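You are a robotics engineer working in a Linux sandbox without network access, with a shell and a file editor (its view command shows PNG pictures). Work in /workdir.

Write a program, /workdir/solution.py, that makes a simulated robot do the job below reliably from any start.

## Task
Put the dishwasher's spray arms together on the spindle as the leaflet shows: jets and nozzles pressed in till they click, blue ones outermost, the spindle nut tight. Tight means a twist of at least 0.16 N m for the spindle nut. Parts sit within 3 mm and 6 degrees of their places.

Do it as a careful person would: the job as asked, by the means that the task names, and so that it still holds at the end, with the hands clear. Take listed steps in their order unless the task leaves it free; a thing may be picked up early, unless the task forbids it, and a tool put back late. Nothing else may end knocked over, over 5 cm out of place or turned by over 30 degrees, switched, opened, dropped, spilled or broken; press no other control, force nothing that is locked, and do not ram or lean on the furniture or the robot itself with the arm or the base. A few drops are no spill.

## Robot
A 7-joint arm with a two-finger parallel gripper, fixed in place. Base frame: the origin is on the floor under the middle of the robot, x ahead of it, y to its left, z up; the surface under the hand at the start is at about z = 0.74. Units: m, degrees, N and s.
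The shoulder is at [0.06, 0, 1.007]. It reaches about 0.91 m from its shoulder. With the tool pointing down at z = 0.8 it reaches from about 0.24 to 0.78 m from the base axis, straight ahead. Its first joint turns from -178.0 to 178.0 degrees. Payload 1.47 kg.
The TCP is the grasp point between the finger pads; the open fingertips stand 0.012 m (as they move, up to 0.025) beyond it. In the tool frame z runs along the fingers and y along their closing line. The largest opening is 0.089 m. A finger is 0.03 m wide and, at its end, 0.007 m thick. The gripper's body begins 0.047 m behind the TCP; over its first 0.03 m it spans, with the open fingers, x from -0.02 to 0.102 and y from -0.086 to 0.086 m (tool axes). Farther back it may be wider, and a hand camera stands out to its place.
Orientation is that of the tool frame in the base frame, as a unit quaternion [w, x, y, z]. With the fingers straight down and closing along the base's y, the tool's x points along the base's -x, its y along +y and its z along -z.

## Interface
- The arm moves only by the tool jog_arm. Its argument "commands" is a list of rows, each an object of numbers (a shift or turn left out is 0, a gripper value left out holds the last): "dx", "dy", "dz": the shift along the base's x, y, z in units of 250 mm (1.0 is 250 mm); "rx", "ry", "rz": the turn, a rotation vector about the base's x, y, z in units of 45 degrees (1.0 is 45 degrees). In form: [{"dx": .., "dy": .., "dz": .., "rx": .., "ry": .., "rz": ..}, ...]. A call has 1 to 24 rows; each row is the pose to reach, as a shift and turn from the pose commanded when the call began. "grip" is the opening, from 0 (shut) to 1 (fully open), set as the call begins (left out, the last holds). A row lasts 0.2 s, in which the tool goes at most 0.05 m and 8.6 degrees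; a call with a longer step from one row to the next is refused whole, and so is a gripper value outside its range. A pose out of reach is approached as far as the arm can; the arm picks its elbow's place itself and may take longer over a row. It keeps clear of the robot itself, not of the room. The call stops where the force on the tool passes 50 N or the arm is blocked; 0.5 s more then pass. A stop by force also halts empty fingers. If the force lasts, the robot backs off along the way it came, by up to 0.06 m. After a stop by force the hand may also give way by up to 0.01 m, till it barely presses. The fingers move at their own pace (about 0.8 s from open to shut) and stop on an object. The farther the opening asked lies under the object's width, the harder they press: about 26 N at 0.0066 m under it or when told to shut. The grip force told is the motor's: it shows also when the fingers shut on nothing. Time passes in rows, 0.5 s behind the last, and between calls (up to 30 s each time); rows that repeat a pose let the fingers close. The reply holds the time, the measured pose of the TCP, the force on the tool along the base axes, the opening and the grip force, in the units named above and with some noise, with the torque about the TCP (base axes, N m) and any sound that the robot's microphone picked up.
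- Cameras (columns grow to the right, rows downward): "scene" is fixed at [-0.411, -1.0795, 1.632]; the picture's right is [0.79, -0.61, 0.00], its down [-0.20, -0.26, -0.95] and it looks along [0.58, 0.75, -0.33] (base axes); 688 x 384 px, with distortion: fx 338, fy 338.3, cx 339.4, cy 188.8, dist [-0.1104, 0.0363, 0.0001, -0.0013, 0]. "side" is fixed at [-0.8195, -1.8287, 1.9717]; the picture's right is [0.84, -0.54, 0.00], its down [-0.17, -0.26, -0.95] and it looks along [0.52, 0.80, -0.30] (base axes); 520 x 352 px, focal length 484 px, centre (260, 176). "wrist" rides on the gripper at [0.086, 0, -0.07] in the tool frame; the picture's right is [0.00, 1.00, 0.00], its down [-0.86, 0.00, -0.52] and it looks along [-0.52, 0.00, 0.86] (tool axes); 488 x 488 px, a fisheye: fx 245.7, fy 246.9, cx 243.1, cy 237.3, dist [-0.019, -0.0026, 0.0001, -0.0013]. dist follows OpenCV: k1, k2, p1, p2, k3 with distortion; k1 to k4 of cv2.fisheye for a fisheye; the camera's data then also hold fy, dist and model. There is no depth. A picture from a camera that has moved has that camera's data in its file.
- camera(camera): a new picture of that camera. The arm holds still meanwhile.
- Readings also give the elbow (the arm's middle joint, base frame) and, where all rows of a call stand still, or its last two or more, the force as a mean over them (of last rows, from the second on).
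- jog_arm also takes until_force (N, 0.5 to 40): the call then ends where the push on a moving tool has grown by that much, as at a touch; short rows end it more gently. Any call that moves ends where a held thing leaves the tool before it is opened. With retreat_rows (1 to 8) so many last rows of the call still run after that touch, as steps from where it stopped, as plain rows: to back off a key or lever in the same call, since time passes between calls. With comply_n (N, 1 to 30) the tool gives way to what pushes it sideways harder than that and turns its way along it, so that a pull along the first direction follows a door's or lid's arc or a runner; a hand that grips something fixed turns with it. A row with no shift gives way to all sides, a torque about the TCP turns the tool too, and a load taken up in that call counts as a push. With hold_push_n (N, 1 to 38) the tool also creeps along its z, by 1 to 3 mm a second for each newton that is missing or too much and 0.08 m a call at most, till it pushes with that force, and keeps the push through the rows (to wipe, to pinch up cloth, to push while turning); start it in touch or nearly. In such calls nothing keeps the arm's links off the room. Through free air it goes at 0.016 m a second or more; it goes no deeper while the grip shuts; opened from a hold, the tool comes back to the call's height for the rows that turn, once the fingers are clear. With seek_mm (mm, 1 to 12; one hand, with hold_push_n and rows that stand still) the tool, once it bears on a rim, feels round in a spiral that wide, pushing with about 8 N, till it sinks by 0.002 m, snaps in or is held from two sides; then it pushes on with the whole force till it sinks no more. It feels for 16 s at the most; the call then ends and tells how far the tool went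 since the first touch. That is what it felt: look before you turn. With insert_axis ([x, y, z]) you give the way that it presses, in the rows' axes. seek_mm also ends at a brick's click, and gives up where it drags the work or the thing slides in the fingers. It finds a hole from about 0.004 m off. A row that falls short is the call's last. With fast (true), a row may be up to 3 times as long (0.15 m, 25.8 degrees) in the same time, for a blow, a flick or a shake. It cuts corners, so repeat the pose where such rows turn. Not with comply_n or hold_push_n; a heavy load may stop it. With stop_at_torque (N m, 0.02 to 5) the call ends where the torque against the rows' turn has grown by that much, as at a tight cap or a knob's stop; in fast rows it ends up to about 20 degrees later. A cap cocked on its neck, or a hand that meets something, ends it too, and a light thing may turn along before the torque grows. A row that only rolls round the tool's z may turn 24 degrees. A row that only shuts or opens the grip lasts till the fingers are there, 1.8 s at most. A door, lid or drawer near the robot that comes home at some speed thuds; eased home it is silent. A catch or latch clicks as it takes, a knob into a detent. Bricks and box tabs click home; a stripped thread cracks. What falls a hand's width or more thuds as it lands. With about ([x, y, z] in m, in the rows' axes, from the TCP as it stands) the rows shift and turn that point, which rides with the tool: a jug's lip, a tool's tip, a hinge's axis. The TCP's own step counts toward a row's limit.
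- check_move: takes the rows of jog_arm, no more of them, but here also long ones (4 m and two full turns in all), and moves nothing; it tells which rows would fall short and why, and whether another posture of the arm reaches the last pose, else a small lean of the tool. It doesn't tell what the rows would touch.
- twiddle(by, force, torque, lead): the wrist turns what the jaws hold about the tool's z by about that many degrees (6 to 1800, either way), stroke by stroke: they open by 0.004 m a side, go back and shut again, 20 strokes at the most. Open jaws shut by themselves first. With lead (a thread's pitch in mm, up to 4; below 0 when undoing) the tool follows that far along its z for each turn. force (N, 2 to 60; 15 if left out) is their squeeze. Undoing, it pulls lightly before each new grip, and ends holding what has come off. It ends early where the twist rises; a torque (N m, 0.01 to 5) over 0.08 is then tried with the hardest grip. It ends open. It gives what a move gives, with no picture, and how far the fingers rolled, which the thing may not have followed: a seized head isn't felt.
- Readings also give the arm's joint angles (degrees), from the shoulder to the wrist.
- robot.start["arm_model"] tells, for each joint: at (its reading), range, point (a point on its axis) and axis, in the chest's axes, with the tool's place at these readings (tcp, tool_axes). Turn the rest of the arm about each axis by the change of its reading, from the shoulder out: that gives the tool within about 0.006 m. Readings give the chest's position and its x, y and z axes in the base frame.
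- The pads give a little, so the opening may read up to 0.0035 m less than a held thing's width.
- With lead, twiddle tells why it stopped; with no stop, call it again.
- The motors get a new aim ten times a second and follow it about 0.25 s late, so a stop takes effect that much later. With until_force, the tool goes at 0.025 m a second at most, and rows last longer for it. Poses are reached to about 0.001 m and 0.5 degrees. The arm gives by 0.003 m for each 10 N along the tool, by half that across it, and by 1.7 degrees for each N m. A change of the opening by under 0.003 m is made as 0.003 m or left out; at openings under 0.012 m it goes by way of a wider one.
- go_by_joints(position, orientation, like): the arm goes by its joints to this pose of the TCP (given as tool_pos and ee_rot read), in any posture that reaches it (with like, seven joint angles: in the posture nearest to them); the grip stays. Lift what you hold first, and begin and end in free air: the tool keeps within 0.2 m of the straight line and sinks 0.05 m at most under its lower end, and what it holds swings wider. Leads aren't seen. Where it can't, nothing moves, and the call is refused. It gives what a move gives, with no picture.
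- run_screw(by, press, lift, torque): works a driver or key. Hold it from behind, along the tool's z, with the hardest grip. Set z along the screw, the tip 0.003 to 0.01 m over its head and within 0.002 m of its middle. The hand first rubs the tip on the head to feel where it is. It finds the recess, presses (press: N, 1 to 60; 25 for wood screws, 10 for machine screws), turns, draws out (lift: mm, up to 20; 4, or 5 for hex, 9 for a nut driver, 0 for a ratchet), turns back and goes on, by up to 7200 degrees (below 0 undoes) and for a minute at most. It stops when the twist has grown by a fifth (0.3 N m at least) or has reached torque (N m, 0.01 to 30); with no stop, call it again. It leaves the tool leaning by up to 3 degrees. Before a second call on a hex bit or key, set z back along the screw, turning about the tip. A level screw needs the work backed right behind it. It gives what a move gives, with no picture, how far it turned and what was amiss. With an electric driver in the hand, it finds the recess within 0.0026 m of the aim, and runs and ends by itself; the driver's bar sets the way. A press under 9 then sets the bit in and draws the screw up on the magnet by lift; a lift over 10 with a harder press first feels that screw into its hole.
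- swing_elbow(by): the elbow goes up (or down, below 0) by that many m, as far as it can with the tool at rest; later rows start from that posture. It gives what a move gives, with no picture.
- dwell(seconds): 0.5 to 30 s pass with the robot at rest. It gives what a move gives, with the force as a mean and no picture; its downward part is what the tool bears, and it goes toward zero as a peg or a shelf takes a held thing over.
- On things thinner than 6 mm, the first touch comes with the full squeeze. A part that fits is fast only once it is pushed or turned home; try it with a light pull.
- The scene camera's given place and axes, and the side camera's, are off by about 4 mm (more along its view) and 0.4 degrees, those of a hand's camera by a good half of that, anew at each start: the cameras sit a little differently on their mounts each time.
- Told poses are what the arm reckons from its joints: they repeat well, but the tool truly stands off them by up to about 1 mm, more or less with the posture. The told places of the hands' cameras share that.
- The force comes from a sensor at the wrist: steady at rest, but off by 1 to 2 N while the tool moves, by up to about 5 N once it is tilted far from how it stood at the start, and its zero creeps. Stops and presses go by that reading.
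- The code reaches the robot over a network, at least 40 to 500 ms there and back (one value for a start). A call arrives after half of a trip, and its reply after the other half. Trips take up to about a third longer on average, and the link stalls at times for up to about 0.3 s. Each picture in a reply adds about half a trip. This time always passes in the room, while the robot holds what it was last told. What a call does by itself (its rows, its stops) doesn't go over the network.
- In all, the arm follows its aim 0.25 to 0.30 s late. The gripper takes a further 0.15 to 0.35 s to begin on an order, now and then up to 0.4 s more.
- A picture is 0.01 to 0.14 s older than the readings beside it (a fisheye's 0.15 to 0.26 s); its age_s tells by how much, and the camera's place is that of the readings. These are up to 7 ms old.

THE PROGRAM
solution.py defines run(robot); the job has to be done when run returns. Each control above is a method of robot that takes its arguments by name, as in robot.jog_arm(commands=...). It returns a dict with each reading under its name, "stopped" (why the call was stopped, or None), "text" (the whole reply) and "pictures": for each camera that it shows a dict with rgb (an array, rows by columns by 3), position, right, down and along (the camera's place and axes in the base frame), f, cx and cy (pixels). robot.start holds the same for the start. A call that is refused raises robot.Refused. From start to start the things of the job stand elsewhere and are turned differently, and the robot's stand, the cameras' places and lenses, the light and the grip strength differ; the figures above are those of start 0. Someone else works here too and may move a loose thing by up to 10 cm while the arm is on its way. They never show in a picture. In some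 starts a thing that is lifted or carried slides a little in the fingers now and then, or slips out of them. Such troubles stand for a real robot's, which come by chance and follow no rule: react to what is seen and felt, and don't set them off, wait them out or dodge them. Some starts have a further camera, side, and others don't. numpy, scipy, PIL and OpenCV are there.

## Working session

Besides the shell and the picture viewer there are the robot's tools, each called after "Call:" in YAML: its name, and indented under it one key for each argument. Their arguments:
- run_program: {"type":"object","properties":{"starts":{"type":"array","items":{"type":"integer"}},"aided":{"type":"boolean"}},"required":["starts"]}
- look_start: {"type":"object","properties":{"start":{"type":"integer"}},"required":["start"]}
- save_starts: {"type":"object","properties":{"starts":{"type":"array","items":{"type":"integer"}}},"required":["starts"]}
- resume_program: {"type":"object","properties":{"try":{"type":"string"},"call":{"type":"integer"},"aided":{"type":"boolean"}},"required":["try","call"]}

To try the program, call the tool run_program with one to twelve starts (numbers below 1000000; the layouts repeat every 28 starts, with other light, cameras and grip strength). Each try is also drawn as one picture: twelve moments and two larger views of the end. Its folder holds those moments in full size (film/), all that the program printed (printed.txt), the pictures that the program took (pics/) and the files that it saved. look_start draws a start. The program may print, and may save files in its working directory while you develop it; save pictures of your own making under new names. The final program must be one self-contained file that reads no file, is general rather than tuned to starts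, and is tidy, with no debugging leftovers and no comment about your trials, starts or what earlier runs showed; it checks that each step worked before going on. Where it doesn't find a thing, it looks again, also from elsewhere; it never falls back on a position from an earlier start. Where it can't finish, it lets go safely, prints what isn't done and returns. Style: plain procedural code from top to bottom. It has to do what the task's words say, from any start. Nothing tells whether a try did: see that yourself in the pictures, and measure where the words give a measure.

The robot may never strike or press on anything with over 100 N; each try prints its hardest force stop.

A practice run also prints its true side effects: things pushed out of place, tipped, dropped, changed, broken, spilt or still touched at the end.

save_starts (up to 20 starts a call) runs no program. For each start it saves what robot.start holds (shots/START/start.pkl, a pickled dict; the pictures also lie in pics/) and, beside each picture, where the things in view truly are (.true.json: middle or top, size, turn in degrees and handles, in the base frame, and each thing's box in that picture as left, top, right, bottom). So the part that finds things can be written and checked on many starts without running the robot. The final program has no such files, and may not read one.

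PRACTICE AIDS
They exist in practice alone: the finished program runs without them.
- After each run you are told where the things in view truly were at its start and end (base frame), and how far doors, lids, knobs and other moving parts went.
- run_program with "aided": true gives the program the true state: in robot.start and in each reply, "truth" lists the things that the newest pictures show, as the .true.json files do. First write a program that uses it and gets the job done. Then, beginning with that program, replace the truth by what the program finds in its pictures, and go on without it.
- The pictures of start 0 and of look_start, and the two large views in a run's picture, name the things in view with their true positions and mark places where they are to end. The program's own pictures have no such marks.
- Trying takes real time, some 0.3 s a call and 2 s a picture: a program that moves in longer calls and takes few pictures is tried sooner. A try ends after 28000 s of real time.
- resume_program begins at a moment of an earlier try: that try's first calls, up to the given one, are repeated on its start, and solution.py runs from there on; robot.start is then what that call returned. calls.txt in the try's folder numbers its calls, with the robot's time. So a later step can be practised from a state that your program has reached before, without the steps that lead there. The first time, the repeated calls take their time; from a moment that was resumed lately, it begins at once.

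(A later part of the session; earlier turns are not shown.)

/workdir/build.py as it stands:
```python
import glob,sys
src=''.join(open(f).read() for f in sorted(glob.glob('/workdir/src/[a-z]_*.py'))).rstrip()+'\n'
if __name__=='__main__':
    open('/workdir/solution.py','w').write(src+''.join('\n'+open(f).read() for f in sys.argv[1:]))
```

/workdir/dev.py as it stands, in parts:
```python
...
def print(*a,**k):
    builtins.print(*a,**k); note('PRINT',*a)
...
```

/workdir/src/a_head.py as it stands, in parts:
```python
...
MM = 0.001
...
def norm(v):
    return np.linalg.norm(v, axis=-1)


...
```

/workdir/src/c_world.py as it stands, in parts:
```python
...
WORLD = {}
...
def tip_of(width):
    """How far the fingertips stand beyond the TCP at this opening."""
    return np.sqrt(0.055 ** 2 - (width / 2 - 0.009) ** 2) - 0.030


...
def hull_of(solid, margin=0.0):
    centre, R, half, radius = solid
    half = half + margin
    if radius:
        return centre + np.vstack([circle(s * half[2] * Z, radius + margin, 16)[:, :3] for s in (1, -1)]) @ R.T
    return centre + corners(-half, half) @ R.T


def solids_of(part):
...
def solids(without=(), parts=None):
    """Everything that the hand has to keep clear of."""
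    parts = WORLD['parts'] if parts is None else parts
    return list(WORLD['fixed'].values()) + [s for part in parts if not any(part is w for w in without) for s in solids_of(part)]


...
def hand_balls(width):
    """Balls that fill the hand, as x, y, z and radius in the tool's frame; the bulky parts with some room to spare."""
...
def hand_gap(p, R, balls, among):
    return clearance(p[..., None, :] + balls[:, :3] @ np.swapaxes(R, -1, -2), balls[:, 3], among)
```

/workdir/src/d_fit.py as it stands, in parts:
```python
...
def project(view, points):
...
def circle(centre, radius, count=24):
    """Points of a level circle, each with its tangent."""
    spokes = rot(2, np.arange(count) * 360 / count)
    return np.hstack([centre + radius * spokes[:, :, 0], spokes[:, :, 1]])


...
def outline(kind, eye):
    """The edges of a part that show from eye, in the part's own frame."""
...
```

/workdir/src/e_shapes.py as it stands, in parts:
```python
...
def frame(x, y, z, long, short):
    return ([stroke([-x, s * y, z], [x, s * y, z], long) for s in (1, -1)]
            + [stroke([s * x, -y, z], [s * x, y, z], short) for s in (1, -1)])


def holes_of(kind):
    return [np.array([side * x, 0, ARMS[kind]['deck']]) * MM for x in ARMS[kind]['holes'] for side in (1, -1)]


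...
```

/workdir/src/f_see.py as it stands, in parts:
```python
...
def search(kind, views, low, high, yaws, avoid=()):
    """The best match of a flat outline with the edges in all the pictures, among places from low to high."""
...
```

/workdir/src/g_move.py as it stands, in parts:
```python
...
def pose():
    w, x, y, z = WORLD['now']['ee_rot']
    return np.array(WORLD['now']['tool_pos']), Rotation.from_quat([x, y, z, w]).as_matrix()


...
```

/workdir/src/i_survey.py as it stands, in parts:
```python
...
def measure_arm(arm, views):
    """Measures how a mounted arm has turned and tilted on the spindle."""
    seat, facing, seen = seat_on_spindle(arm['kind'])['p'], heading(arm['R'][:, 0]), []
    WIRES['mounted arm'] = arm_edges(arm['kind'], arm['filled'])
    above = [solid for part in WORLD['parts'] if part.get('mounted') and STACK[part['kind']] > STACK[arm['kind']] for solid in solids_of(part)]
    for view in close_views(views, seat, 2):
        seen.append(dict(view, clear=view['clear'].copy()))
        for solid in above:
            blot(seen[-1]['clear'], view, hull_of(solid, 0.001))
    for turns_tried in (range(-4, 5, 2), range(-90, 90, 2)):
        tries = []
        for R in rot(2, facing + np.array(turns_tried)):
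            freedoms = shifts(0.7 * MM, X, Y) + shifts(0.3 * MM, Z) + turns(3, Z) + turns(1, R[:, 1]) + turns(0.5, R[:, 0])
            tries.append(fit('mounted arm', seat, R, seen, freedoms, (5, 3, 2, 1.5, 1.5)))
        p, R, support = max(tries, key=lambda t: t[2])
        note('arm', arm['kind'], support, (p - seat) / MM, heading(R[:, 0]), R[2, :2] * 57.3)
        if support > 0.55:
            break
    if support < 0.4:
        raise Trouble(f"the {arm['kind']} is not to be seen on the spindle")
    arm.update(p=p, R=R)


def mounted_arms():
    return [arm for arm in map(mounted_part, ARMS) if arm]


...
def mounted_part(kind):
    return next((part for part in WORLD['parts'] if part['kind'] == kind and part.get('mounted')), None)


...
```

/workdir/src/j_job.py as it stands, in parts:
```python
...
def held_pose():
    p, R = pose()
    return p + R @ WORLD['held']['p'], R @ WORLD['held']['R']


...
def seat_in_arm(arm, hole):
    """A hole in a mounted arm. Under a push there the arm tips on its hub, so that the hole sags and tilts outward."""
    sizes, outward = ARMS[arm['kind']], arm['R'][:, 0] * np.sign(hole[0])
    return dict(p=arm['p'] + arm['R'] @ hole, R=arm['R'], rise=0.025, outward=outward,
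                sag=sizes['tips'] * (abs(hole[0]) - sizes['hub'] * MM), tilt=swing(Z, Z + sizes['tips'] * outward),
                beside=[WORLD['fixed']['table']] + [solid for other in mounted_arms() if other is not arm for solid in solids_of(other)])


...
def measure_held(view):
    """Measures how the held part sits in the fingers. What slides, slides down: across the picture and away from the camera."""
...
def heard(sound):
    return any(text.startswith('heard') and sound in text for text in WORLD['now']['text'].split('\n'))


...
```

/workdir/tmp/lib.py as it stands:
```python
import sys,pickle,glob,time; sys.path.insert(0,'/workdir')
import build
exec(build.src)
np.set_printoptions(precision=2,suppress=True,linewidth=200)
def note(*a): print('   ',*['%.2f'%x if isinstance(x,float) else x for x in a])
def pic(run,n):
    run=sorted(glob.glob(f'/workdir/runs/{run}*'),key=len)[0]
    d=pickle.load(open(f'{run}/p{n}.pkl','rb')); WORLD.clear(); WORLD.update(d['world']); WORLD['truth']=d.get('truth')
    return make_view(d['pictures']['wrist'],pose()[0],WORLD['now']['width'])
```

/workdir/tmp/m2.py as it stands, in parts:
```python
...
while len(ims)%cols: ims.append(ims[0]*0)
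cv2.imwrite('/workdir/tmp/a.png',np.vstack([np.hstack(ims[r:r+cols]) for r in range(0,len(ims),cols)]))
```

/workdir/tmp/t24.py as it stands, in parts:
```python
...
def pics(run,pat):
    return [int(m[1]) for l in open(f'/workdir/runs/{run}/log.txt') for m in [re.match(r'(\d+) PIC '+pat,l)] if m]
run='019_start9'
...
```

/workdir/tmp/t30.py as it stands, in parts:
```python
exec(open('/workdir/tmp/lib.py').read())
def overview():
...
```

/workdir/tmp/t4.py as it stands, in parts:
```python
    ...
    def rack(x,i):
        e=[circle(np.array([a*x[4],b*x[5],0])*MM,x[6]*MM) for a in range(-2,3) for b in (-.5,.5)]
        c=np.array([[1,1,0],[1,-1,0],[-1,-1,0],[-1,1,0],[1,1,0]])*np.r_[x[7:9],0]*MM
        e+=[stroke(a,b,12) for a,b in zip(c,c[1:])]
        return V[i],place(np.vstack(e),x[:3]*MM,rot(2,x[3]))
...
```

```bash
cd /workdir && cat > tmp/ins.py <<'E'
import re,sys,glob
for d in sorted(glob.glob(f'runs/{sys.argv[1]}_start*'),key=lambda d:int(d.split('start')[1])):
    cur=None;out=[]
    for l in open(d+'/log.txt'):
        m=re.match(r"\s+STEP \('(.*?)', (?:'.*?', array\(\[\s*(\S+?)\s*,)?",l)
        if m:
            cur=[m[1],m[2]] if m[2] and re.search(sys.argv[2],m[1]) else None
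            if cur: out.append(cur)
        if cur is None: continue
        if l.startswith('    high'): cur.append('h'+l.split()[1])
        if 'heard: snap' in l: cur.append('SNAP'+('(tip)' if 'push_home' in l else ''))
        if "PRINT" in l: cur.append('!'+l.split(':',1)[1].strip()[-18:])
    print(d.split('_')[1],' | '.join(' '.join(c[1:]) for c in out))
E
python3 tmp/ins.py 023 nozzle; python3 tmp/ins.py 023 jet
```

```text
start0 0.06 h5.09 SNAP | -0.06 h5.49 SNAP | 0.12 h8.13 h8.19 h8.73 h8.31 h8.58 h7.95 ! not find its hole | 0.12 h9.27 h9.46 h9.63 h12.96 h9.57 h8.82 ! not find its hole | 0.12 h9.00 h7.95 h8.56 h8.38 h8.59 h8.23 ! not find its hole | 0.12 h2.44 SNAP | -0.12 h2.54 SNAP
start1 
start2 0.06 h4.74 SNAP | -0.06 h4.28 SNAP | 0.12 h8.67 h8.34 h8.24 h7.71 !is not in its hole | 0.12 h7.65 !is not in its hole | 0.12 h8.15 h-4.99 !is not in its hole | 0.12 h3.16 SNAP | -0.12 h5.47 !is not in its hole | -0.12 h3.46 SNAP
start3 
start4 0.06 h5.33 SNAP | -0.06 h10.08 h4.61 SNAP | 0.12 h9.00 h0.10 !is not in its hole | 0.12 !w the measured one | 0.12 h9.55 h8.91 h8.96 h8.72 h9.09 h8.71 ! not find its hole | 0.12 h10.62 h9.62 h10.72 h5.50 SNAP | -0.12 h6.87 !is not in its hole | -0.12 h2.02 SNAP
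start5 0.06 h4.75 SNAP | -0.06 h4.86 SNAP | 0.12 h2.95 SNAP | -0.12 h7.21 !is not in its hole | -0.12 h10.68 h3.10 SNAP
start6 0.06 h5.70 SNAP | -0.06 h5.44 SNAP | 0.12 h2.59 SNAP | -0.12 !down to the nozzle | -0.12 !down to the nozzle | -0.12 !down to the nozzle | -0.12 !down to the nozzle | -0.12 h9.91 h7.61 !zle does not click
start7 0.06 h10.54 h10.64 h10.37 h9.93 h10.78 h9.82 ! not find its hole | 0.06 h5.69 SNAP | -0.06 h4.14 SNAP | 0.12 h7.49 !is not in its hole | 0.12 h8.48 h-3.41 !is not in its hole | 0.12 h2.72 SNAP | -0.12 h7.94 h0.46 SNAP
start8 
start9 0.06 h4.66 SNAP | -0.06 h5.30 SNAP | 0.12 h9.27 h8.89 h9.00 h9.13 h9.61 h8.96 ! not find its hole | 0.12 h8.86 h9.01 h9.09 h8.50 h9.17 h8.56 ! not find its hole | 0.12 h8.62 h2.84 SNAP | -0.12 h8.32 h8.64 h7.80 h6.20 !is not in its hole | -0.12 h7.56 !is not in its hole | -0.12 h1.13 SNAP
start10 0.06 h5.70 SNAP | -0.06 h5.22 SNAP | 0.12 h10.08 h5.63 SNAP(tip) | -0.12 h8.86 h6.37 !is not in its hole | -0.12 h3.12 SNAP(tip)
start11 0.06 h11.34 h5.78 SNAP | -0.06 h4.67 SNAP | 0.12 h11.13 h11.99 h10.94 h11.40 h11.19 h10.93 ! not find its hole | 0.12 h5.79 SNAP | -0.12 h1.62 SNAP
start0 0.05 h1.34 SNAP | -0.05 h3.04 SNAP | 0.1 h2.58 SNAP | -0.1 h3.48 SNAP | 0.15 h3.19 SNAP | -0.15 h4.24 SNAP
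start1 0.05 h1.89 SNAP | -0.05 h1.47 SNAP | 0.1 h3.22 SNAP | -0.1 !jet could be taken | -0.1 !jet could be taken | -0.1 !jet could be taken | -0.1 !jet could be taken | -0.1 !jet could be taken
start2 0.05 h1.60 SNAP | -0.05 h2.08 SNAP | 0.1 h2.62 SNAP | -0.1 h2.40 SNAP | 0.15 h2.42 SNAP | -0.15 h2.07 SNAP
start3 0.05 h1.62 SNAP | -0.05 !wn to the grey jet | -0.05 !jet could be taken | -0.05 !jet could be taken | -0.05 !jet could be taken | -0.05 !jet could be taken
start4 0.05 h1.00 SNAP | -0.05 h1.71 SNAP | 0.1 h1.77 SNAP | -0.1 h2.72 SNAP | 0.15 h2.38 SNAP | -0.15 h2.71 SNAP
start5 0.05 h1.93 SNAP | -0.05 h2.28 SNAP | 0.1 h13.21 h13.40 h13.51 h4.26 SNAP | -0.1 h13.19 h4.19 SNAP | 0.15 h3.85 SNAP | -0.15 h3.99 SNAP
start6 0.05 h1.64 SNAP | -0.05 h1.44 SNAP | 0.1 h2.06 SNAP | -0.1 h2.29 SNAP | 0.15 h2.79 SNAP | -0.15 h3.05 SNAP
start7 0.05 h1.76 SNAP | -0.05 h2.54 SNAP | 0.1 h2.56 SNAP | -0.1 h3.12 SNAP | 0.15 h3.03 SNAP | -0.15 h2.71 SNAP
start8 0.05 h1.68 SNAP | -0.05 h1.98 SNAP | 0.1 h1.29 SNAP | -0.1 h2.45 SNAP | 0.15 !onger where it was | 0.15 h2.22 SNAP | -0.15 !w the measured one | -0.15 h2.57 SNAP !w the measured one !l short of its aim !l short of its aim !l short of its aim
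start9 0.05 h1.47 SNAP | -0.05 h1.83 SNAP | 0.1 h3.41 SNAP | -0.1 h2.73 SNAP | 0.15 h2.63 SNAP | -0.15 h3.27 SNAP
start10 0.05 h2.40 SNAP | -0.05 h2.75 SNAP | 0.1 h4.00 SNAP | -0.1 h4.08 SNAP | 0.15 h2.87 SNAP | -0.15 h3.70 SNAP
start11 0.05 h1.92 SNAP | -0.05 h3.32 SNAP | 0.1 h3.25 SNAP | -0.1 h3.33 SNAP | 0.15 h2.94 SNAP | -0.15 h4.23 SNAP
```

```bash
cd /workdir && cat > tmp/f.sh <<'E'
sed 's/stopped in row \([0-9]*\): touch.*\(heard.*\)/touch \1 \2/; s/stopped in row \([0-9]*\): touch.*/touch \1/; s/line<press_in<run//; s/until_force/uf/' | cut -c1-${1:-150}
E
chmod +x tmp/f.sh; n=$(grep -n "PRINT nozzle: the nozzle does not find" runs/023_start0/log.txt | head -1 | cut -d: -f1); sed -n "$((n-58)),${n}p" runs/023_start0/log.txt | tmp/f.sh 170; n=$(grep -n "high 2.44" runs/023_start0/log.txt | head -1 | cut -d: -f1); sed -n "$((n-12)),$((n+4))p" runs/023_start0/log.txt | tmp/f.sh 170
```

```text
422 759s by_joints<travel<carry  [711.3 -76.8 940.5] e[0.4 0.6 0.5] F[-0.9, -0.2, 0.6] w14.7   q[ 17.  54.  -2.  75. -84.  97. 129.]
423 760s line<travel<carry  [710.7 -77.7 888.3] e[-0.2 -0.3  0.7] F[-0.9, -0.2, 0.7] w14.7  
424 PIC look<carry<press_in cpu 74
    held nozzle [0.82 0.24 0.25 0.3  0.06 0.34 0.24] [-0.09 -0.07 -0.12] [-0.    0.44  0.1 ] at [-16.13  -0.07  18.64] [99.99  0.18  1.33]
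    true-est (tool) [-1.   0.1 -0.5] tilt true 1 est 0.4
    arm narrow arm 0.79 [ 0.07 -0.59  0.15] 60.44 [0.06 0.16]
425 762s   [711.  -76.1 878.5] e[-0.2 -0.1  0.7] F[-0.8, -0.2, 0.4] w14.7  
426 765s  {'uf': 8} [712.3 -76.7 860.1] e[ 1.1 -0.7 16. ] F[-0.8, -0.2, 3.8] w14.7 touch 11
    high 8.13
427 766s   [711.6 -75.8 883.3] e[-0.7  0.9 -1.5] F[-1.0, -0.3, 0.6] w14.7  
428 767s   [712.  -76.7 885. ] e[-0.3  0.   0.2] F[-1.0, -0.2, 0.4] w14.7  
429 PIC look<press_in<run cpu 74
    held nozzle [0.81 0.31 0.27 0.28 0.13 0.26 0.24] [ 0.03 -0.   -0.01] [-0.   -0.07  0.05] at [-16.1   -0.07  18.62] [99.99  0.28  1.46]
    true-est (tool) [-0.1 -0.  -0.5] tilt true 6 est 5.0
    arm narrow arm 0.75 [-0.13 -1.33  0.38] 59.53 [0.08 0.32]
430 769s   [712.  -78.3 878.6] e[-0.8 -0.5  0.5] F[-0.8, -0.1, 0.5] w14.7  
431 771s  {'uf': 8} [713.5 -79.1 860.4] e[ 0.7 -1.3 16. ] F[-0.5, 0.2, 3.4] w14.7 touch 11
    high 8.19
432 773s   [712.2 -78.3 883.4] e[-1.3  0.8 -1.7] F[-1.0, -0.1, 0.6] w14.7  
433 774s   [713.3 -78.9 885.5] e[-0.2  0.2  0.4] F[-0.9, -0.3, 0.4] w14.7  
434 PIC look<press_in<run cpu 75
    held nozzle [0.84 0.4  0.2  0.23 0.15 0.19 0.21] [ 0.04 -0.02 -0.02] [-0.   -0.82  0.32] at [-16.05  -0.09  18.6 ] [99.95  0.84  2.89]
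    true-est (tool) [-0.6  0.2 -0.8] tilt true 4 est 4.1
    arm narrow arm 0.37 [-0.1  -0.55  0.21] 54.34 [-0.35 -0.02]
    arm narrow arm 0.74 [-0.02 -1.47  0.49] 51.74 [0.1  0.27]
435 777s   [726.7 -88.4 878.7] e[-0.5  0.6  0.7] F[-1.0, -0.2, 0.6] w14.7  
436 780s  {'uf': 8} [727.8 -89.3 861. ] e[ 0.6 -0.3 16.7] F[-0.6, 0.1, 3.3] w14.7 touch 11
    high 8.73
437 781s   [727.2 -89.3 884.2] e[-0.6  0.  -1.5] F[-0.9, -0.2, 0.8] w14.7  
438 PIC look<press_in<run cpu 76
    held nozzle [0.82 0.39 0.24 0.25 0.15 0.19 0.26] [-0.01  0.02 -0.09] [ 0.01 -0.78 -0.12] at [-16.06  -0.07  18.51] [99.91  0.63  4.25]
    true-est (tool) [-0.2 -0.2 -1. ] tilt true 5 est 4.2
    arm narrow arm 0.76 [-0.14 -0.98  0.36] 46.86 [0.15 0.26]
439 783s   [734.1 -92.  876.7] e[-0.9  0.5 -1.2] F[-0.9, -0.1, 0.5] w14.7  
440 786s  {'uf': 8} [735.2 -92.7 860.5] e[ 0.2 -0.2 16.3] F[-0.9, -0.2, 3.2] w14.7 touch 10
    high 8.31
441 787s   [734.2 -91.9 883.7] e[-1.   0.8 -1.5] F[-1.0, 0.2, 0.0] w14.7  
442 788s   [735.7 -93.4 885.8] e[ 0.5 -0.7  0.6] F[-0.9, -0.1, 0.2] w14.7  
443 PIC look<press_in<run cpu 77
    held nozzle [0.82 0.23 0.26 0.26 0.08 0.19 0.27] [ 0.    0.02 -0.05] [ 0.01 -0.37 -0.08] at [-16.06  -0.05  18.47] [99.88  0.49  4.89]
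    true-est (tool) [-1.   0.1 -0.3] tilt true 5 est 4.8
    arm narrow arm 0.74 [-0.23 -1.35  0.47] 47.21 [0.16 0.41]
444 790s   [735.3 -97.  878.2] e[ 0.6 -0.2  0.3] F[-0.9, 0.0, 0.5] w14.7  
445 792s  {'uf': 8} [735.8 -97.3 860.7] e[ 1.1 -0.5 16.5] F[-0.6, 0.1, 3.1] w14.7 touch 11
    high 8.58
446 794s   [735.5 -96.6 884.2] e[-0.3  0.7 -1.2] F[-0.9, -0.1, 0.4] w14.7  
447 PIC look<press_in<run cpu 77
    held nozzle [0.84 0.35 0.27 0.27 0.11 0.15 0.09] [ 0.03 -0.01 -0.01] [-0.   -0.09  0.02] at [-16.03  -0.06  18.46] [99.87  0.53  5.06]
    true-est (tool) [-0.7  0.1 -0.6] tilt true 5 est 4.9
    arm narrow arm 0.73 [-0.08 -0.99  0.49] 47.39 [0.21 0.16]
448 795s   [733.5 -89.6 876.6] e[-0.5  0.5 -1.3] F[-1.1, -0.2, 0.6] w14.7  
449 798s  {'uf': 8} [734.  -90.  860.1] e[-0.   0.1 15.9] F[-0.7, 0.1, 3.4] w14.7 touch 10
    high 7.95
450 799s   [733.  -89.8 883.1] e[-1.   0.2 -1.7] F[-1.0, -0.1, 0.6] w14.7  
451 800s   [734.8 -89.6 885.3] e[0.8 0.4 0.5] F[-1.0, 0.0, 0.3] w14.7  
452 PIC look<press_in<run cpu 77
    held nozzle [0.8  0.44 0.28 0.35 0.11 0.28 0.13] [-0.01 -0.02 -0.06] [-0.   -0.18  0.06] at [-16.03  -0.08  18.39] [99.85  0.63  5.37]
    true-est (tool) [-0.8  0.3 -0.6] tilt true 6 est 5.1
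    PRINT nozzle: the nozzle does not find its hole
617 PIC look<take<fetch cpu 93
    beside 0.75 [-0.21  0.27 -0.49] 0.08
618 1051s grip<take<fetch  [508.6 -78.9 767.5] e[0.2 0.2 0.2] F[0.3, 0.2, -0.2] w14.7  
619 1052s line<take<fetch  [508.6 -79.5 797.9] e[ 0.2 -0.4  0.6] F[0.5, 0.4, -0.6] w14.7  
620 1056s by_joints<travel<carry  [ 726.9  -87.8 1060.1] e[0.4 0.3 0.1] F[-0.9, -0.3, 0.3] w14.7   q[ 21.  45. -12.  70. -76.  90. 114.]
621 1058s line<travel<carry  [726.4 -88.2 890.9] e[-0.1 -0.1 -0. ] F[-0.5, -0.2, 0.4] w14.7  
622 PIC look<carry<press_in cpu 93
    held nozzle [0.8  0.24 0.31 0.24 0.19 0.35 0.18] [-0.06 -0.13 -0.06] [0.01 0.44 0.11] at [-16.82  -0.13  22.01] [99.66  0.19 -8.29]
    true-est (tool) [ 0.1 -0.1 -0.6] tilt true 0 est 0.1
    arm narrow arm 0.77 [-0.08 -1.62  0.54] 51.32 [0.13 0.15]
623 1059s   [727.7 -86.3 881.4] e[-0.   0.2  0.3] F[-0.7, -0.2, 0.1] w14.7  
624 1062s  {'uf': 8} [728.8 -87.8 857.7] e[ 1.1 -1.3 10.2] F[-0.6, 0.0, 3.1] w14.7 touch 13
    high 2.44
625 1066s  {'uf': 21} [731.8 -90.4 850.3] e[ 3.  -2.6 32.6] F[-0.8, 0.2, 6.1] w14.7 touch 16 heard: snap']
626 1068s   [710.4 -76.7 861.8] e[-0.7 -0.8 -3.8] F[-1.3, -1.5, 0.7] w14.7  
627 1070s   [711.1 -76.6 865.4] e[ 0.  -0.7 -0.2] F[-2.0, -2.8, 0.0] w14.7  
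628 1071s grip<let_go<press_in  [711.1 -74.8 865.7] e[0.  1.1 0.1] F[-0.6, -0.5, 0.5] w22.8  
```

```bash
cd /workdir && cat > tmp/t31.py <<'E'
exec(open('/workdir/tmp/lib.py').read())
def check_held(): return ''
import re
def cases(run):
    out=[];hole=None
    for l in open(f'runs/{run}/log.txt'):
        m=re.match(r"\s+STEP \('(.*?)', (?:'(.*?)', array\(\[\s*(\S+?)\s*,)?",l)
        if m: hole=(m[1],m[2],float(m[3])) if m[3] else None
        m=re.match(r"(\d+) PIC look<(carry<press_in|press_in)",l)
        if m: n=int(m[1])
        if l.startswith('    high'): out.append((n,hole,float(l.split()[1])))
    return out
def overlay(v,kind,p,R,im,s,x0,y0,col):
    own=outline(kind,(v['eye']-p)@R); px=project(v,p+own[:,:3]@R.T)
    for u in px: cv2.circle(im,(int(((u[0]-x0)+0.5)*s),int(((u[1]-y0)+0.5)*s)),1,col,-1)
if __name__=='__main__':
    ims=[]
    for a in sys.argv[1:]:
        run,n=a.split(':'); n=int(n); c=[c for c in cases(run) if c[0]==n][0]
        v=pic(run,n); measure_held(v); arm=mounted_part(c[1][1]); measure_arm(arm,[v])
        hole=min(holes_of(arm['kind']),key=lambda h:abs(h[0]-c[1][2])); seat=seat_in_arm(arm,hole)['p']
        u=project(v,seat+0.012*Z); x0,y0=int(u[0])-45,int(u[1])-50; s=5
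        im=cv2.resize(np.clip(v['rgb'][y0:y0+90,x0:x0+90,::-1]*1.2,0,255).astype(np.uint8),None,fx=s,fy=s,interpolation=cv2.INTER_CUBIC)
        overlay(v,'mounted arm',arm['p'],arm['R'],im,s,x0,y0,(0,0,255)); overlay(v,c[1][0],*held_pose(),im,s,x0,y0,(255,0,0))
        cv2.putText(im,f'{a[4:]} h{c[2]}',(5,18),0,0.6,(0,255,0),2); ims.append(im)
    while len(ims)%3: ims.append(ims[0]*0)
    cv2.imwrite('tmp/a.png',np.vstack([np.hstack(ims[r:r+3]) for r in range(0,len(ims),3)]))
E
python3 - <<'E'
import sys; sys.argv=['x']; __name__='x'
exec(open('/workdir/tmp/t31.py').read())
for s in (0,7,9,11): print(s,[(c[0],c[1][2],c[2]) for c in cases(f'023_start{s}') if c[1][0]=='nozzle'])
E
```

```text
0 [(379, 0.06, 5.09), (401, -0.06, 5.49), (424, 0.12, 8.13), (429, 0.12, 8.19), (434, 0.12, 8.73), (438, 0.12, 8.31), (443, 0.12, 8.58), (447, 0.12, 7.95), (491, 0.12, 9.27), (496, 0.12, 9.46), (500, 0.12, 9.63), (505, 0.12, 12.96), (509, 0.12, 9.57), (513, 0.12, 8.82), (559, 0.12, 9.0), (563, 0.12, 7.95), (567, 0.12, 8.56), (572, 0.12, 8.38), (576, 0.12, 8.59), (580, 0.12, 8.23), (622, 0.12, 2.44), (663, -0.12, 2.54)]
7 [(349, 0.06, 10.54), (353, 0.06, 10.64), (358, 0.06, 10.37), (362, 0.06, 9.93), (366, 0.06, 10.78), (370, 0.06, 9.82), (418, 0.06, 5.69), (438, -0.06, 4.14), (458, 0.12, 7.49), (505, 0.12, 8.48), (509, 0.12, -3.41), (560, 0.12, 2.72), (581, -0.12, 7.94), (585, -0.12, 0.46)]
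9 [(290, 0.06, 4.66), (315, -0.06, 5.3), (337, 0.12, 9.27), (342, 0.12, 8.89), (347, 0.12, 9.0), (352, 0.12, 9.13), (356, 0.12, 9.61), (362, 0.12, 8.96), (407, 0.12, 8.86), (412, 0.12, 9.01), (417, 0.12, 9.09), (422, 0.12, 8.5), (427, 0.12, 9.17), (431, 0.12, 8.56), (478, 0.12, 8.62), (483, 0.12, 2.84), (521, -0.12, 8.32), (526, -0.12, 8.64), (530, -0.12, 7.8), (535, -0.12, 6.2), (581, -0.12, 7.56), (633, -0.12, 1.13)]
11 [(332, 0.06, 11.34), (336, 0.06, 5.78), (357, -0.06, 4.67), (379, 0.12, 11.13), (384, 0.12, 11.99), (389, 0.12, 10.94), (394, 0.12, 11.4), (399, 0.12, 11.19), (404, 0.12, 10.93), (449, 0.12, 5.79), (472, -0.12, 1.62)]
```

```bash
cd /workdir && python3 tmp/t31.py 023_start0:424 023_start0:491 023_start0:622 023_start7:349 023_start7:418 023_start9:337 023_start11:379 023_start11:449 023_start9:633 >/dev/null
```

```text
(no output)
```

View /workdir/tmp/a.png

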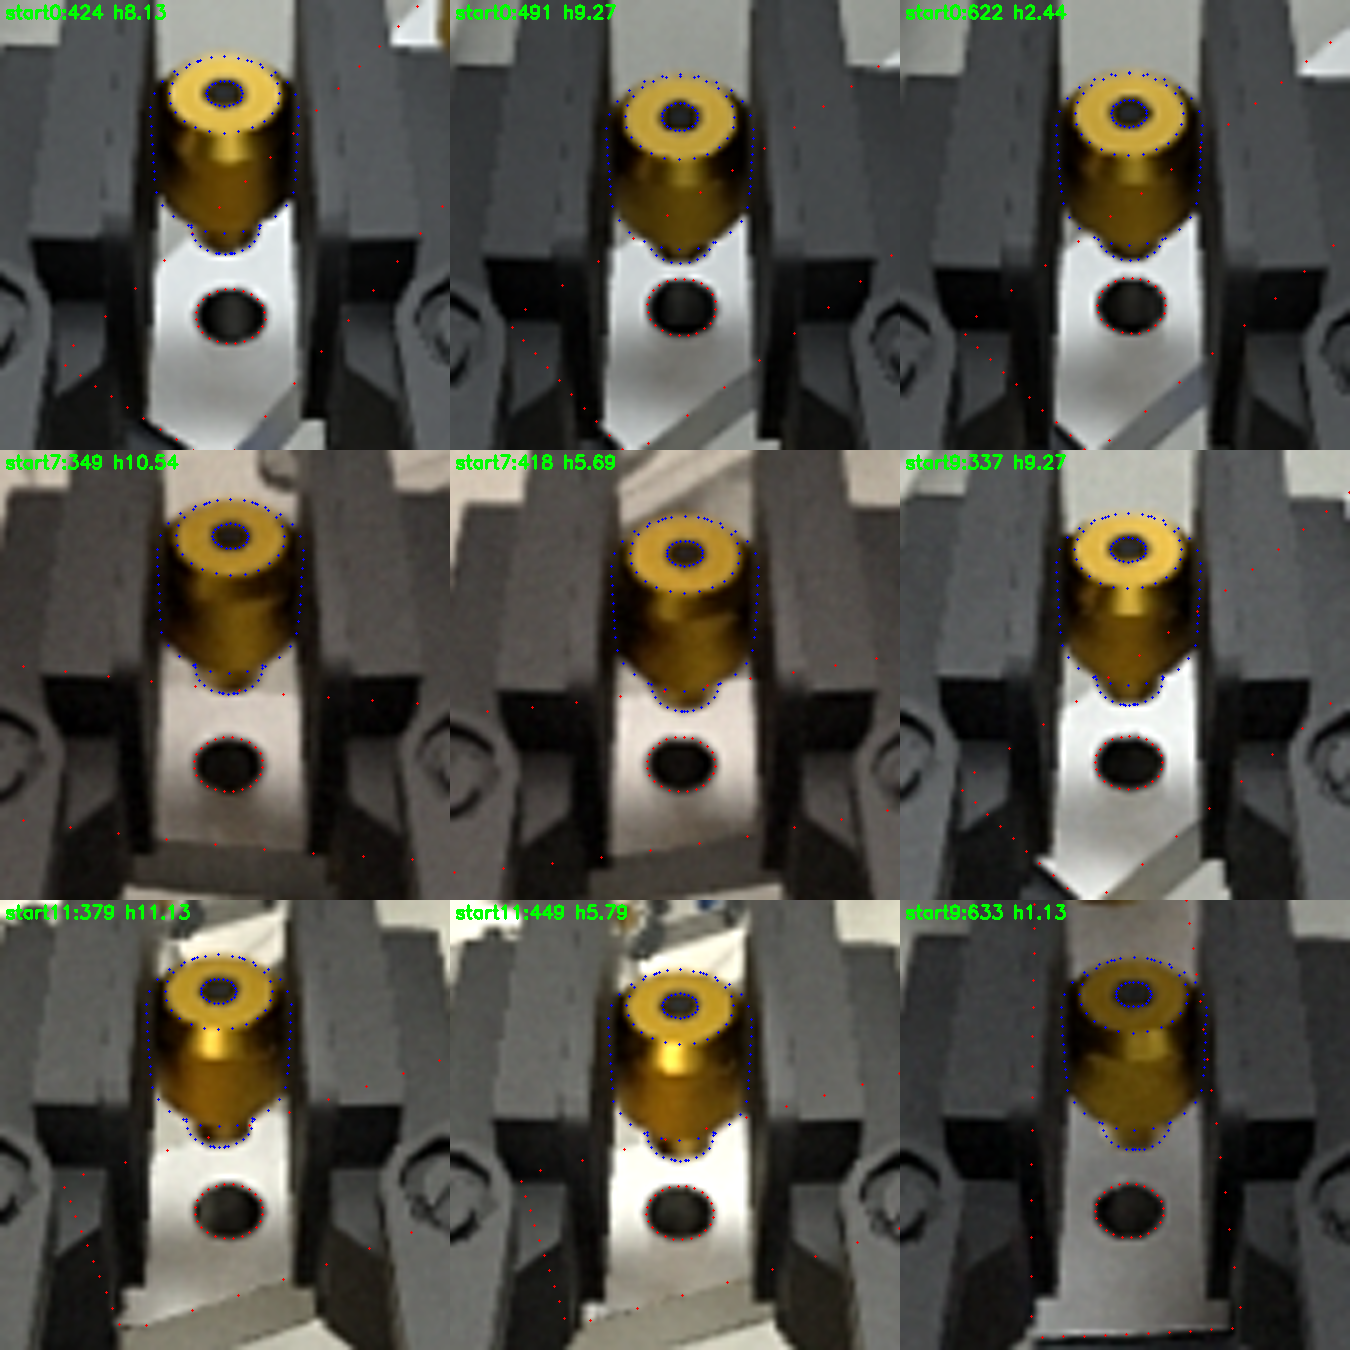

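```bash
cd /workdir && sed -n '556,564p;590,598p;629,637p;702,712p' runs/023_start6/log.txt | tmp/f.sh 170;  sed -n '208,227p' runs/023_start3/log.txt | tmp/f.sh 170; sed -n '755,778p' runs/023_start6/log.txt | tmp/f.sh 170
```

```text
    TAKE nozzle [613.91 383.15 747.41] axis [-0.05 -1.   -0.02] tool [ 0. -0. -1.] total 1.05 False
379 671s grip<take<move_aside  [697.2 308.9 893.9] e[0.4 0.4 0.6] F[-1.2, 3.6, -3.8] w37.7  
380 673s line<travel<take  [ 697.9  309.  1000.8] e[0.7 0.1 0.8] F[-1.1, 3.8, -3.5] w37.7  
381 676s by_joints<travel<take  [603.6 384.6 939.5] e[-0.3  0.9 -0.5] F[1.1, 0.1, -0.1] w37.7   q[ 24.  44.  21.  59. -15.  78.  45.]
382 678s line<travel<take  [603.5 383.6 825.8] e[-0.4 -0.1 -0. ] F[0.2, 0.3, -0.8] w37.7  
383 PIC look<take<move_aside cpu 62
384 679s line<take<move_aside  [603.5 383.1 800.3] e[-0.1  0.2 -0.5] F[0.6, 0.4, -0.5] w37.7  
385 682s line<take<move_aside {'uf': 5} [603.8 383.9 772.9] e[0.2 1.  7.1] F[0.5, -0.2, -0.1] w37.7 touch 9
    PRINT nozzle: the hand met something on its way down to the nozzle
    TAKE nozzle [613.61 382.93 747.36] axis [-0.07 -1.   -0.04] tool [ 0. -0. -1.] total 0.56 False
406 713s grip<take<move_aside  [ 420.4 -107.1  937. ] e[-0.5 -0.4 -0.4] F[0.2, 0.6, -1.8] w37.1  
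407 716s by_joints<travel<take  [608.3  45.5 988. ] e[-0.3 -0.5  0.7] F[1.1, 0.5, -0.7] w37.1   q[ 27.   7. -20. 109. -11.  53.  18.]
408 718s by_joints<travel<take  [613.2 382.6 860. ] e[-0.4 -0.3  0. ] F[0.3, -0.4, -0.4] w37.1   q[36. 47. -2. 65.  1. 68. 38.]
409 720s line<travel<take  [613.6 383.  825.9] e[-0.   0.1  0.1] F[0.8, 0.0, -0.4] w37.1  
410 PIC look<take<move_aside cpu 66
411 721s line<take<move_aside  [613.4 382.3 800.3] e[-0.3 -0.4 -0.5] F[1.1, 0.0, -0.4] w37.1  
412 724s line<take<move_aside {'uf': 5} [614.2 383.2 773.3] e[0.5 0.5 7.5] F[0.3, -0.4, 0.7] w36.8 touch 9
    PRINT nozzle: the hand met something on its way down to the nozzle
    TAKE nozzle [613.29 383.2  747.51] axis [-0.04 -1.   -0.  ] tool [ 0.09 -0.   -1.  ] total 0.48 False
438 760s grip<take<move_aside  [ 382.7 -167.   890.9] e[ 0.1 -0.3  0.1] F[0.2, 1.4, -2.2] w36.8  
439 763s by_joints<travel<take  [ 602.   -77.5 1043.8] e[-0.3 -1.   0.5] F[1.1, 1.1, -1.5] w36.8   q[ 24.  -3. -24. 117. -37.  48. -64.]
440 766s by_joints<travel<take  [611.2 383.6 859.7] e[-0.4  0.3 -0.3] F[0.7, 0.4, -0.8] w36.8   q[  23.   45.   20.   73.  -19.   61. -132.]
441 767s line<travel<take  [611.4 383.7 826.8] e[-0.2  0.4 -0.3] F[1.0, -0.2, -0.8] w36.8  
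442 PIC look<take<move_aside cpu 69
443 769s line<take<move_aside  [612.6 382.1 802.2] e[ 0.3 -0.5  0.1] F[0.6, -0.1, -0.5] w36.8  
444 772s line<take<move_aside {'uf': 5} [613.  383.6 773.4] e[0.7 1.  6.3] F[0.8, -0.2, 0.2] w36.5 touch 9
    PRINT nozzle: the hand met something on its way down to the nozzle
    TAKE nozzle [613.33 383.37 747.52] axis [-0.03 -1.   -0.01] tool [ 0.77 -0.02 -0.64] total 4.66 False
497 852s grip<take<move_aside  [ 382.5 -166.6  890.4] e[-0.1  0.1 -0.4] F[0.4, 1.0, -1.7] w29.9  
498 854s by_joints<travel<take  [ 585.   -77.8 1032.5] e[ 0.8  1.  -0. ] F[0.7, 2.2, -2.1] w29.9   q[ 20.  -9. -17. 132. -78.  42.  61.]
499 856s by_joints<travel<take  [603.4 384.8 859.2] e[-0.1  1.1 -0.8] F[-0.5, 2.6, -3.0] w29.9   q[ 15.  35.  32. 105. -96.  45. 114.]
500 858s line<travel<take  [603.5 383.6 828.5] e[ 0.  -0.1 -0.3] F[-0.2, 2.1, -3.1] w29.9  
501 PIC look<take<move_aside cpu 78
502 859s line<take<move_aside  [604.7 382.8 803.5] e[ 0.1 -0.2 -0.3] F[-0.4, 1.9, -2.8] w29.9  
503 862s line<take<move_aside {'uf': 5} [605.2 382.7 768.7] e[ 0.6 -0.3 -0.1] F[-0.3, 2.4, -3.0] w29.9  
504 PIC look<take<move_aside cpu 78
    beside 0.80 [ 0.17 -0.17 -0.84] 0.55
505 864s grip<take<move_aside  [605.2 382.7 768.8] e[ 0.6 -0.3 -0. ] F[-0.4, 2.5, -3.0] w22.9  
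    TAKE grey jet [ 499.86 -204.77  748.34] axis [-1.    0.   -0.01] tool [ 0.09 -0.   -1.  ] total 3.61 False
147 294s grip<take<fetch  [634.  145.9 849.4] e[ 0.4  0.1 -1.3] F[0.1, 0.2, -0.1] w32.4  
148 296s line<travel<take  [634.2 145.6 939.1] e[ 0.2 -0.3 -0.9] F[0.4, 0.3, 0.1] w32.4  
149 300s by_joints<travel<take  [ 568.7 -156.4  873. ] e[ 0.5 -0.3  0.3] F[0.4, 0.2, -0.4] w32.4   q[ 58.  33. -62. 129. -72.  35.   3.]
150 303s by_joints<travel<take  [ 483.9 -204.2  827.3] e[0.3 0.5 0.1] F[0.3, 0.2, 0.0] w32.4   q[ 21.  15. -48. 131.  22.  36. 138.]
151 PIC look<take<fetch cpu 40
152 305s line<take<fetch  [ 483.8 -202.2  802.2] e[ 0.1  0.2 -0. ] F[0.8, -0.1, 0.0] w32.4  
153 308s line<take<fetch {'uf': 5} [ 483.7 -202.6  767.2] e[-0.  -0.2 -0. ] F[0.7, 0.0, -0.2] w32.4  
154 PIC look<take<fetch cpu 40
    beside 0.43 [ 0.   -0.06  0.06] 0.44
155 310s line<take<fetch  [ 483.9 -202.2  827.5] e[0.2 0.4 0.3] F[0.5, -0.2, -0.2] w32.4  
156 PIC look<take<fetch cpu 40
    TAKE grey jet [586.47 300.29 749.01] axis [-0.78 -0.62 -0.02] tool [ 0.    0.14 -0.99] total 10.27 False
157 312s grip<take<fetch  [ 484.1 -202.3  827.5] e[0.4 0.3 0.3] F[0.6, -0.3, -0.3] w25.6  
158 315s by_joints<travel<take  [ 576.   285.8 1000.2] e[ 1.  -2.6  0.2] F[0.4, -0.1, -0.3] w25.6   q[ 65.  27. -50.  86.  29.  75. 153.]
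159 318s line<travel<take  [575.4 288.9 829.6] e[0.4 0.5 0.6] F[0.7, -0.3, -0.3] w25.6  
160 PIC look<take<fetch cpu 42
161 320s line<take<fetch  [574.7 287.3 804.1] e[-0.2 -0.1  0.1] F[0.1, -0.3, -0.3] w25.6  
162 322s line<take<fetch {'uf': 5} [575.5 287.6 777.4] e[0.6 0.2 8.4] F[0.5, -0.6, -0.3] w25.2 touch 8
    PRINT grey jet: the hand met something on its way down to the grey jet
536 914s  {'uf': 4} [583.7  90.8 864.7] e[-3.  -6.2 -0.1] F[-1.1, 1.9, -3.3] w14.8 touch 3
537 915s   [583.6  90.4 865.8] e[-0.1 -0.3  0.9] F[-1.0, 2.1, -3.3] w14.8  
538 916s grip<let_go<press_in  [583.7  90.3 865.8] e[-0.  -0.4  0.9] F[-0.8, 3.2, -3.0] w22.9  
539 918s   [583.8  90.8 895.3] e[0.1 0.1 0.4] F[-0.7, 3.3, -3.3] w22.9  
540 919s grip<push_home<press_in  [583.9  90.9 895.2] e[0.2 0.2 0.3] F[-0.7, 3.4, -3.2] w0.0  
541 921s line<travel<push_home  [ 583.3   91.  1000.7] e[-0.6  0.1  0.7] F[-0.6, 3.4, -3.4] w0.0  
542 923s by_joints<travel<push_home  [513.6 -39.5 901.3] e[0.1 0.3 0.2] F[1.3, 0.3, -0.5] w0.0   q[-19.  26.  44. 114. -63.  96.  84.]
543 926s by_joints<travel<push_home  [ 596.8   77.1 1000. ] e[ 0.3 -0.1  0. ] F[1.0, -0.3, -0.3] w0.0   q[-1. 11.  8. 99.  3. 68. 36.]
544 927s line<travel<push_home  [596.   77.  920.7] e[-0.5 -0.2 -0.4] F[0.6, 0.2, -0.4] w0.0  
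545 PIC look<push_home<press_in cpu 81
    arm narrow arm 0.80 [0.65 0.64 0.41] 61.78 [-0.85  0.07]
546 929s line<push_home<press_in  [591.   81.4 899.8] e[-0.2  0.3  0.4] F[0.8, -0.3, -0.5] w0.0  
547 934s line<push_home<press_in {'uf': 22} [592.7  80.7 859.5] e[ 1.5 -0.4  5.1] F[-0.9, -1.7, 7.7] w0.0  
548 938s line<push_home<press_in {'uf': 30} [599.6  76.4 859.1] e[ 8.4 -4.7 49.7] F[-1.3, -2.1, 7.6] w0.0 touch 15
549 942s line<push_home<press_in {'uf': 37} [611.1  71.1 858.5] e[11.5 -5.3 44.4] F[-0.3, -2.2, 7.4] w0.0 touch 18
550 944s line<push_home<press_in  [609.8  72.9 870.7] e[-1.3  1.8 -5.5] F[0.6, 0.0, -0.3] w0.0  
551 946s line<push_home<press_in  [610.7  70.8 876. ] e[-0.4 -0.3 -0.2] F[0.1, -0.1, -0.7] w0.0  
552 947s line<push_home<press_in  [590.6  81.8 924.4] e[-0.6  0.7  0. ] F[0.6, -0.1, -0.4] w0.0  
553 PIC look<push_home<press_in cpu 81
    arm narrow arm 0.29 [0.7  0.14 0.09] 65.14 [-1.09  0.14]
    arm narrow arm 0.82 [0.97 0.6  0.28] 71.61 [0.05 0.35]
    proud nozzle 0.17 [-0.46 -0.31  8.06]
    PRINT nozzle: the nozzle does not click
```

```bash
cd /workdir && cat > tmp/t32.py <<'E'
exec(open('/workdir/tmp/lib.py').read())
ims=[]
for a in sys.argv[1:]:
    run,n=a.split(':'); v=pic(run,int(n)); s=2; x0,y0=84,60
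    im=cv2.resize(np.clip(v['rgb'][y0:y0+320,x0:x0+320,::-1],0,255).astype(np.uint8),None,fx=s,fy=s,interpolation=cv2.INTER_CUBIC)
    for sol in solids():
        if sol is WORLD['fixed']['table'] or norm(sol[0]-v['p'])>0.3: continue
        px=(project(v,hull_of(sol))-[x0,y0]+0.5)*s
        if not sol[3]:
            c,R,h,_=sol
            e=np.vstack(frame(h[0],h[1],h[2],30,30))[:,:3]@R.T+c; px=(project(v,e)-[x0,y0]+0.5)*s
        for u in px: cv2.circle(im,(int(u[0]),int(u[1])),1,(0,0,255),-1)
    cv2.putText(im,a,(5,18),0,0.6,(0,255,0),2); ims.append(im)
cv2.imwrite('tmp/a.png',np.hstack(ims))
E
python3 tmp/t32.py 023_start6:410 023_start3:160
```

```text
(no output)
```

View /workdir/tmp/a.png

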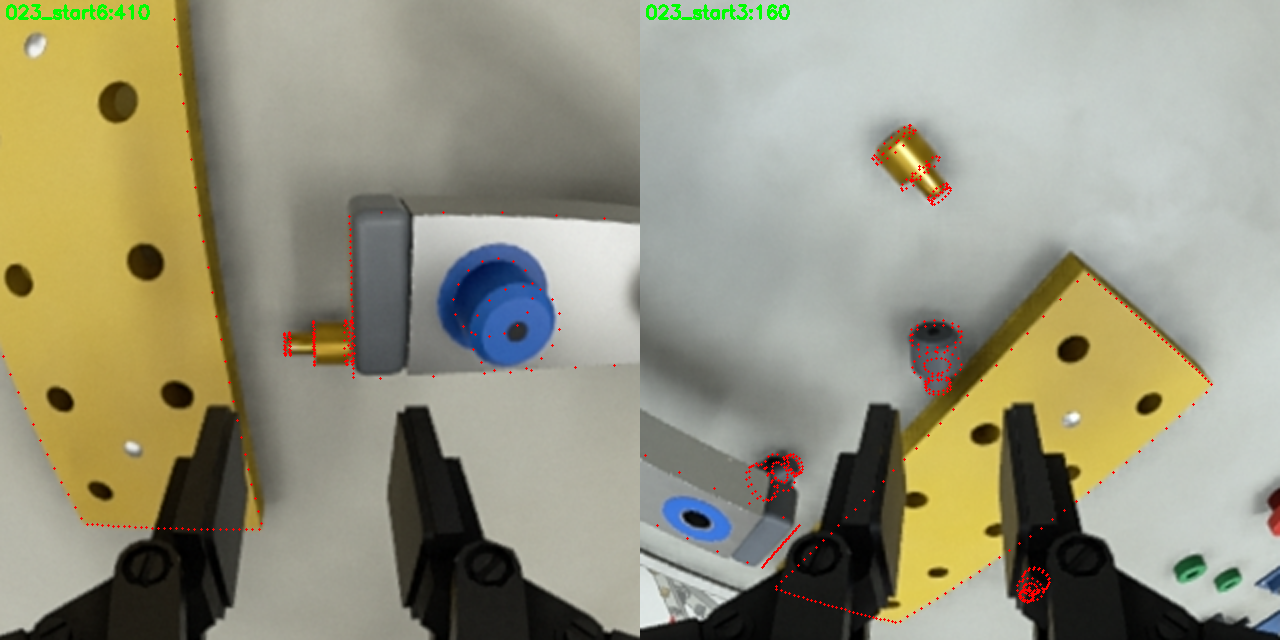

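```bash
cd /workdir && cat > tmp/t33.py <<'E'
exec(open('/workdir/tmp/lib.py').read())
for run,n,p,w in (('023_start6',383,[603.8,383.9,772.9],37.7),('023_start6',410,[614.2,383.2,773.3],36.8),('023_start6',442,[613,383.6,773.4],36.5),('023_start3',160,[575.5,287.6,777.4],25.2)):
    v=pic(run,n); R=pose()[1]; p=np.array(p)*MM; rack=WORLD['fixed']['rack']; b=hand_balls(w*MM)
    print(run,n,'gap rack',hand_gap(p,R,b,[rack])/MM,'arms',hand_gap(p,R,b,[s for a in mounted_arms() for s in solids_of(a)])/MM)
    e=np.vstack(frame(*rack[2],300,100))[:,:3]@rack[1].T+rack[0]; t=(e-p)@R/MM
    t=t[np.abs(t[:,0])<16]; t=t[np.argsort(np.abs(t[:,1]))[:40:8]]
    print('   rack top edge in tool: x, y-half, above tip',[(round(a[0]),round(abs(a[1])-w/2,1),round(tip_of(w*MM)/MM-a[2],1)) for a in t])
E
python3 tmp/t33.py
```

```text
023_start6 383 gap rack 3.736969584353575 arms 7.495277190469787
   rack top edge in tool: x, y-half, above tip [(-16, np.float64(10.6), np.float64(7.3)), (-9, np.float64(10.9), np.float64(7.3)), (-3, np.float64(11.2), np.float64(7.3)), (4, np.float64(11.5), np.float64(7.2)), (11, np.float64(11.9), np.float64(7.2))]
023_start6 410 gap rack 4.571801301606841 arms 4.440094713736995
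   rack top edge in tool: x, y-half, above tip [(-15, np.float64(11.4), np.float64(6.9)), (-9, np.float64(11.9), np.float64(6.9)), (-2, np.float64(12.3), np.float64(6.9)), (5, np.float64(12.8), np.float64(6.9)), (11, np.float64(13.3), np.float64(6.9))]
023_start6 442 gap rack 4.722632473659503 arms 7.309412034096088
   rack top edge in tool: x, y-half, above tip [(16, np.float64(11.6), np.float64(8.2)), (9, np.float64(11.9), np.float64(7.6)), (2, np.float64(12.2), np.float64(7.0)), (-4, np.float64(12.5), np.float64(6.4)), (-11, np.float64(12.8), np.float64(5.8))]
023_start3 160 gap rack 2.38338613863134 arms 16.102932479130622
   rack top edge in tool: x, y-half, above tip [(-16, np.float64(6.8), np.float64(-0.1)), (-11, np.float64(10.9), np.float64(-0.1)), (-5, np.float64(15.0), np.float64(-0.1)), (0, np.float64(19.1), np.float64(-0.1)), (5, np.float64(23.2), np.float64(-0.1))]
```

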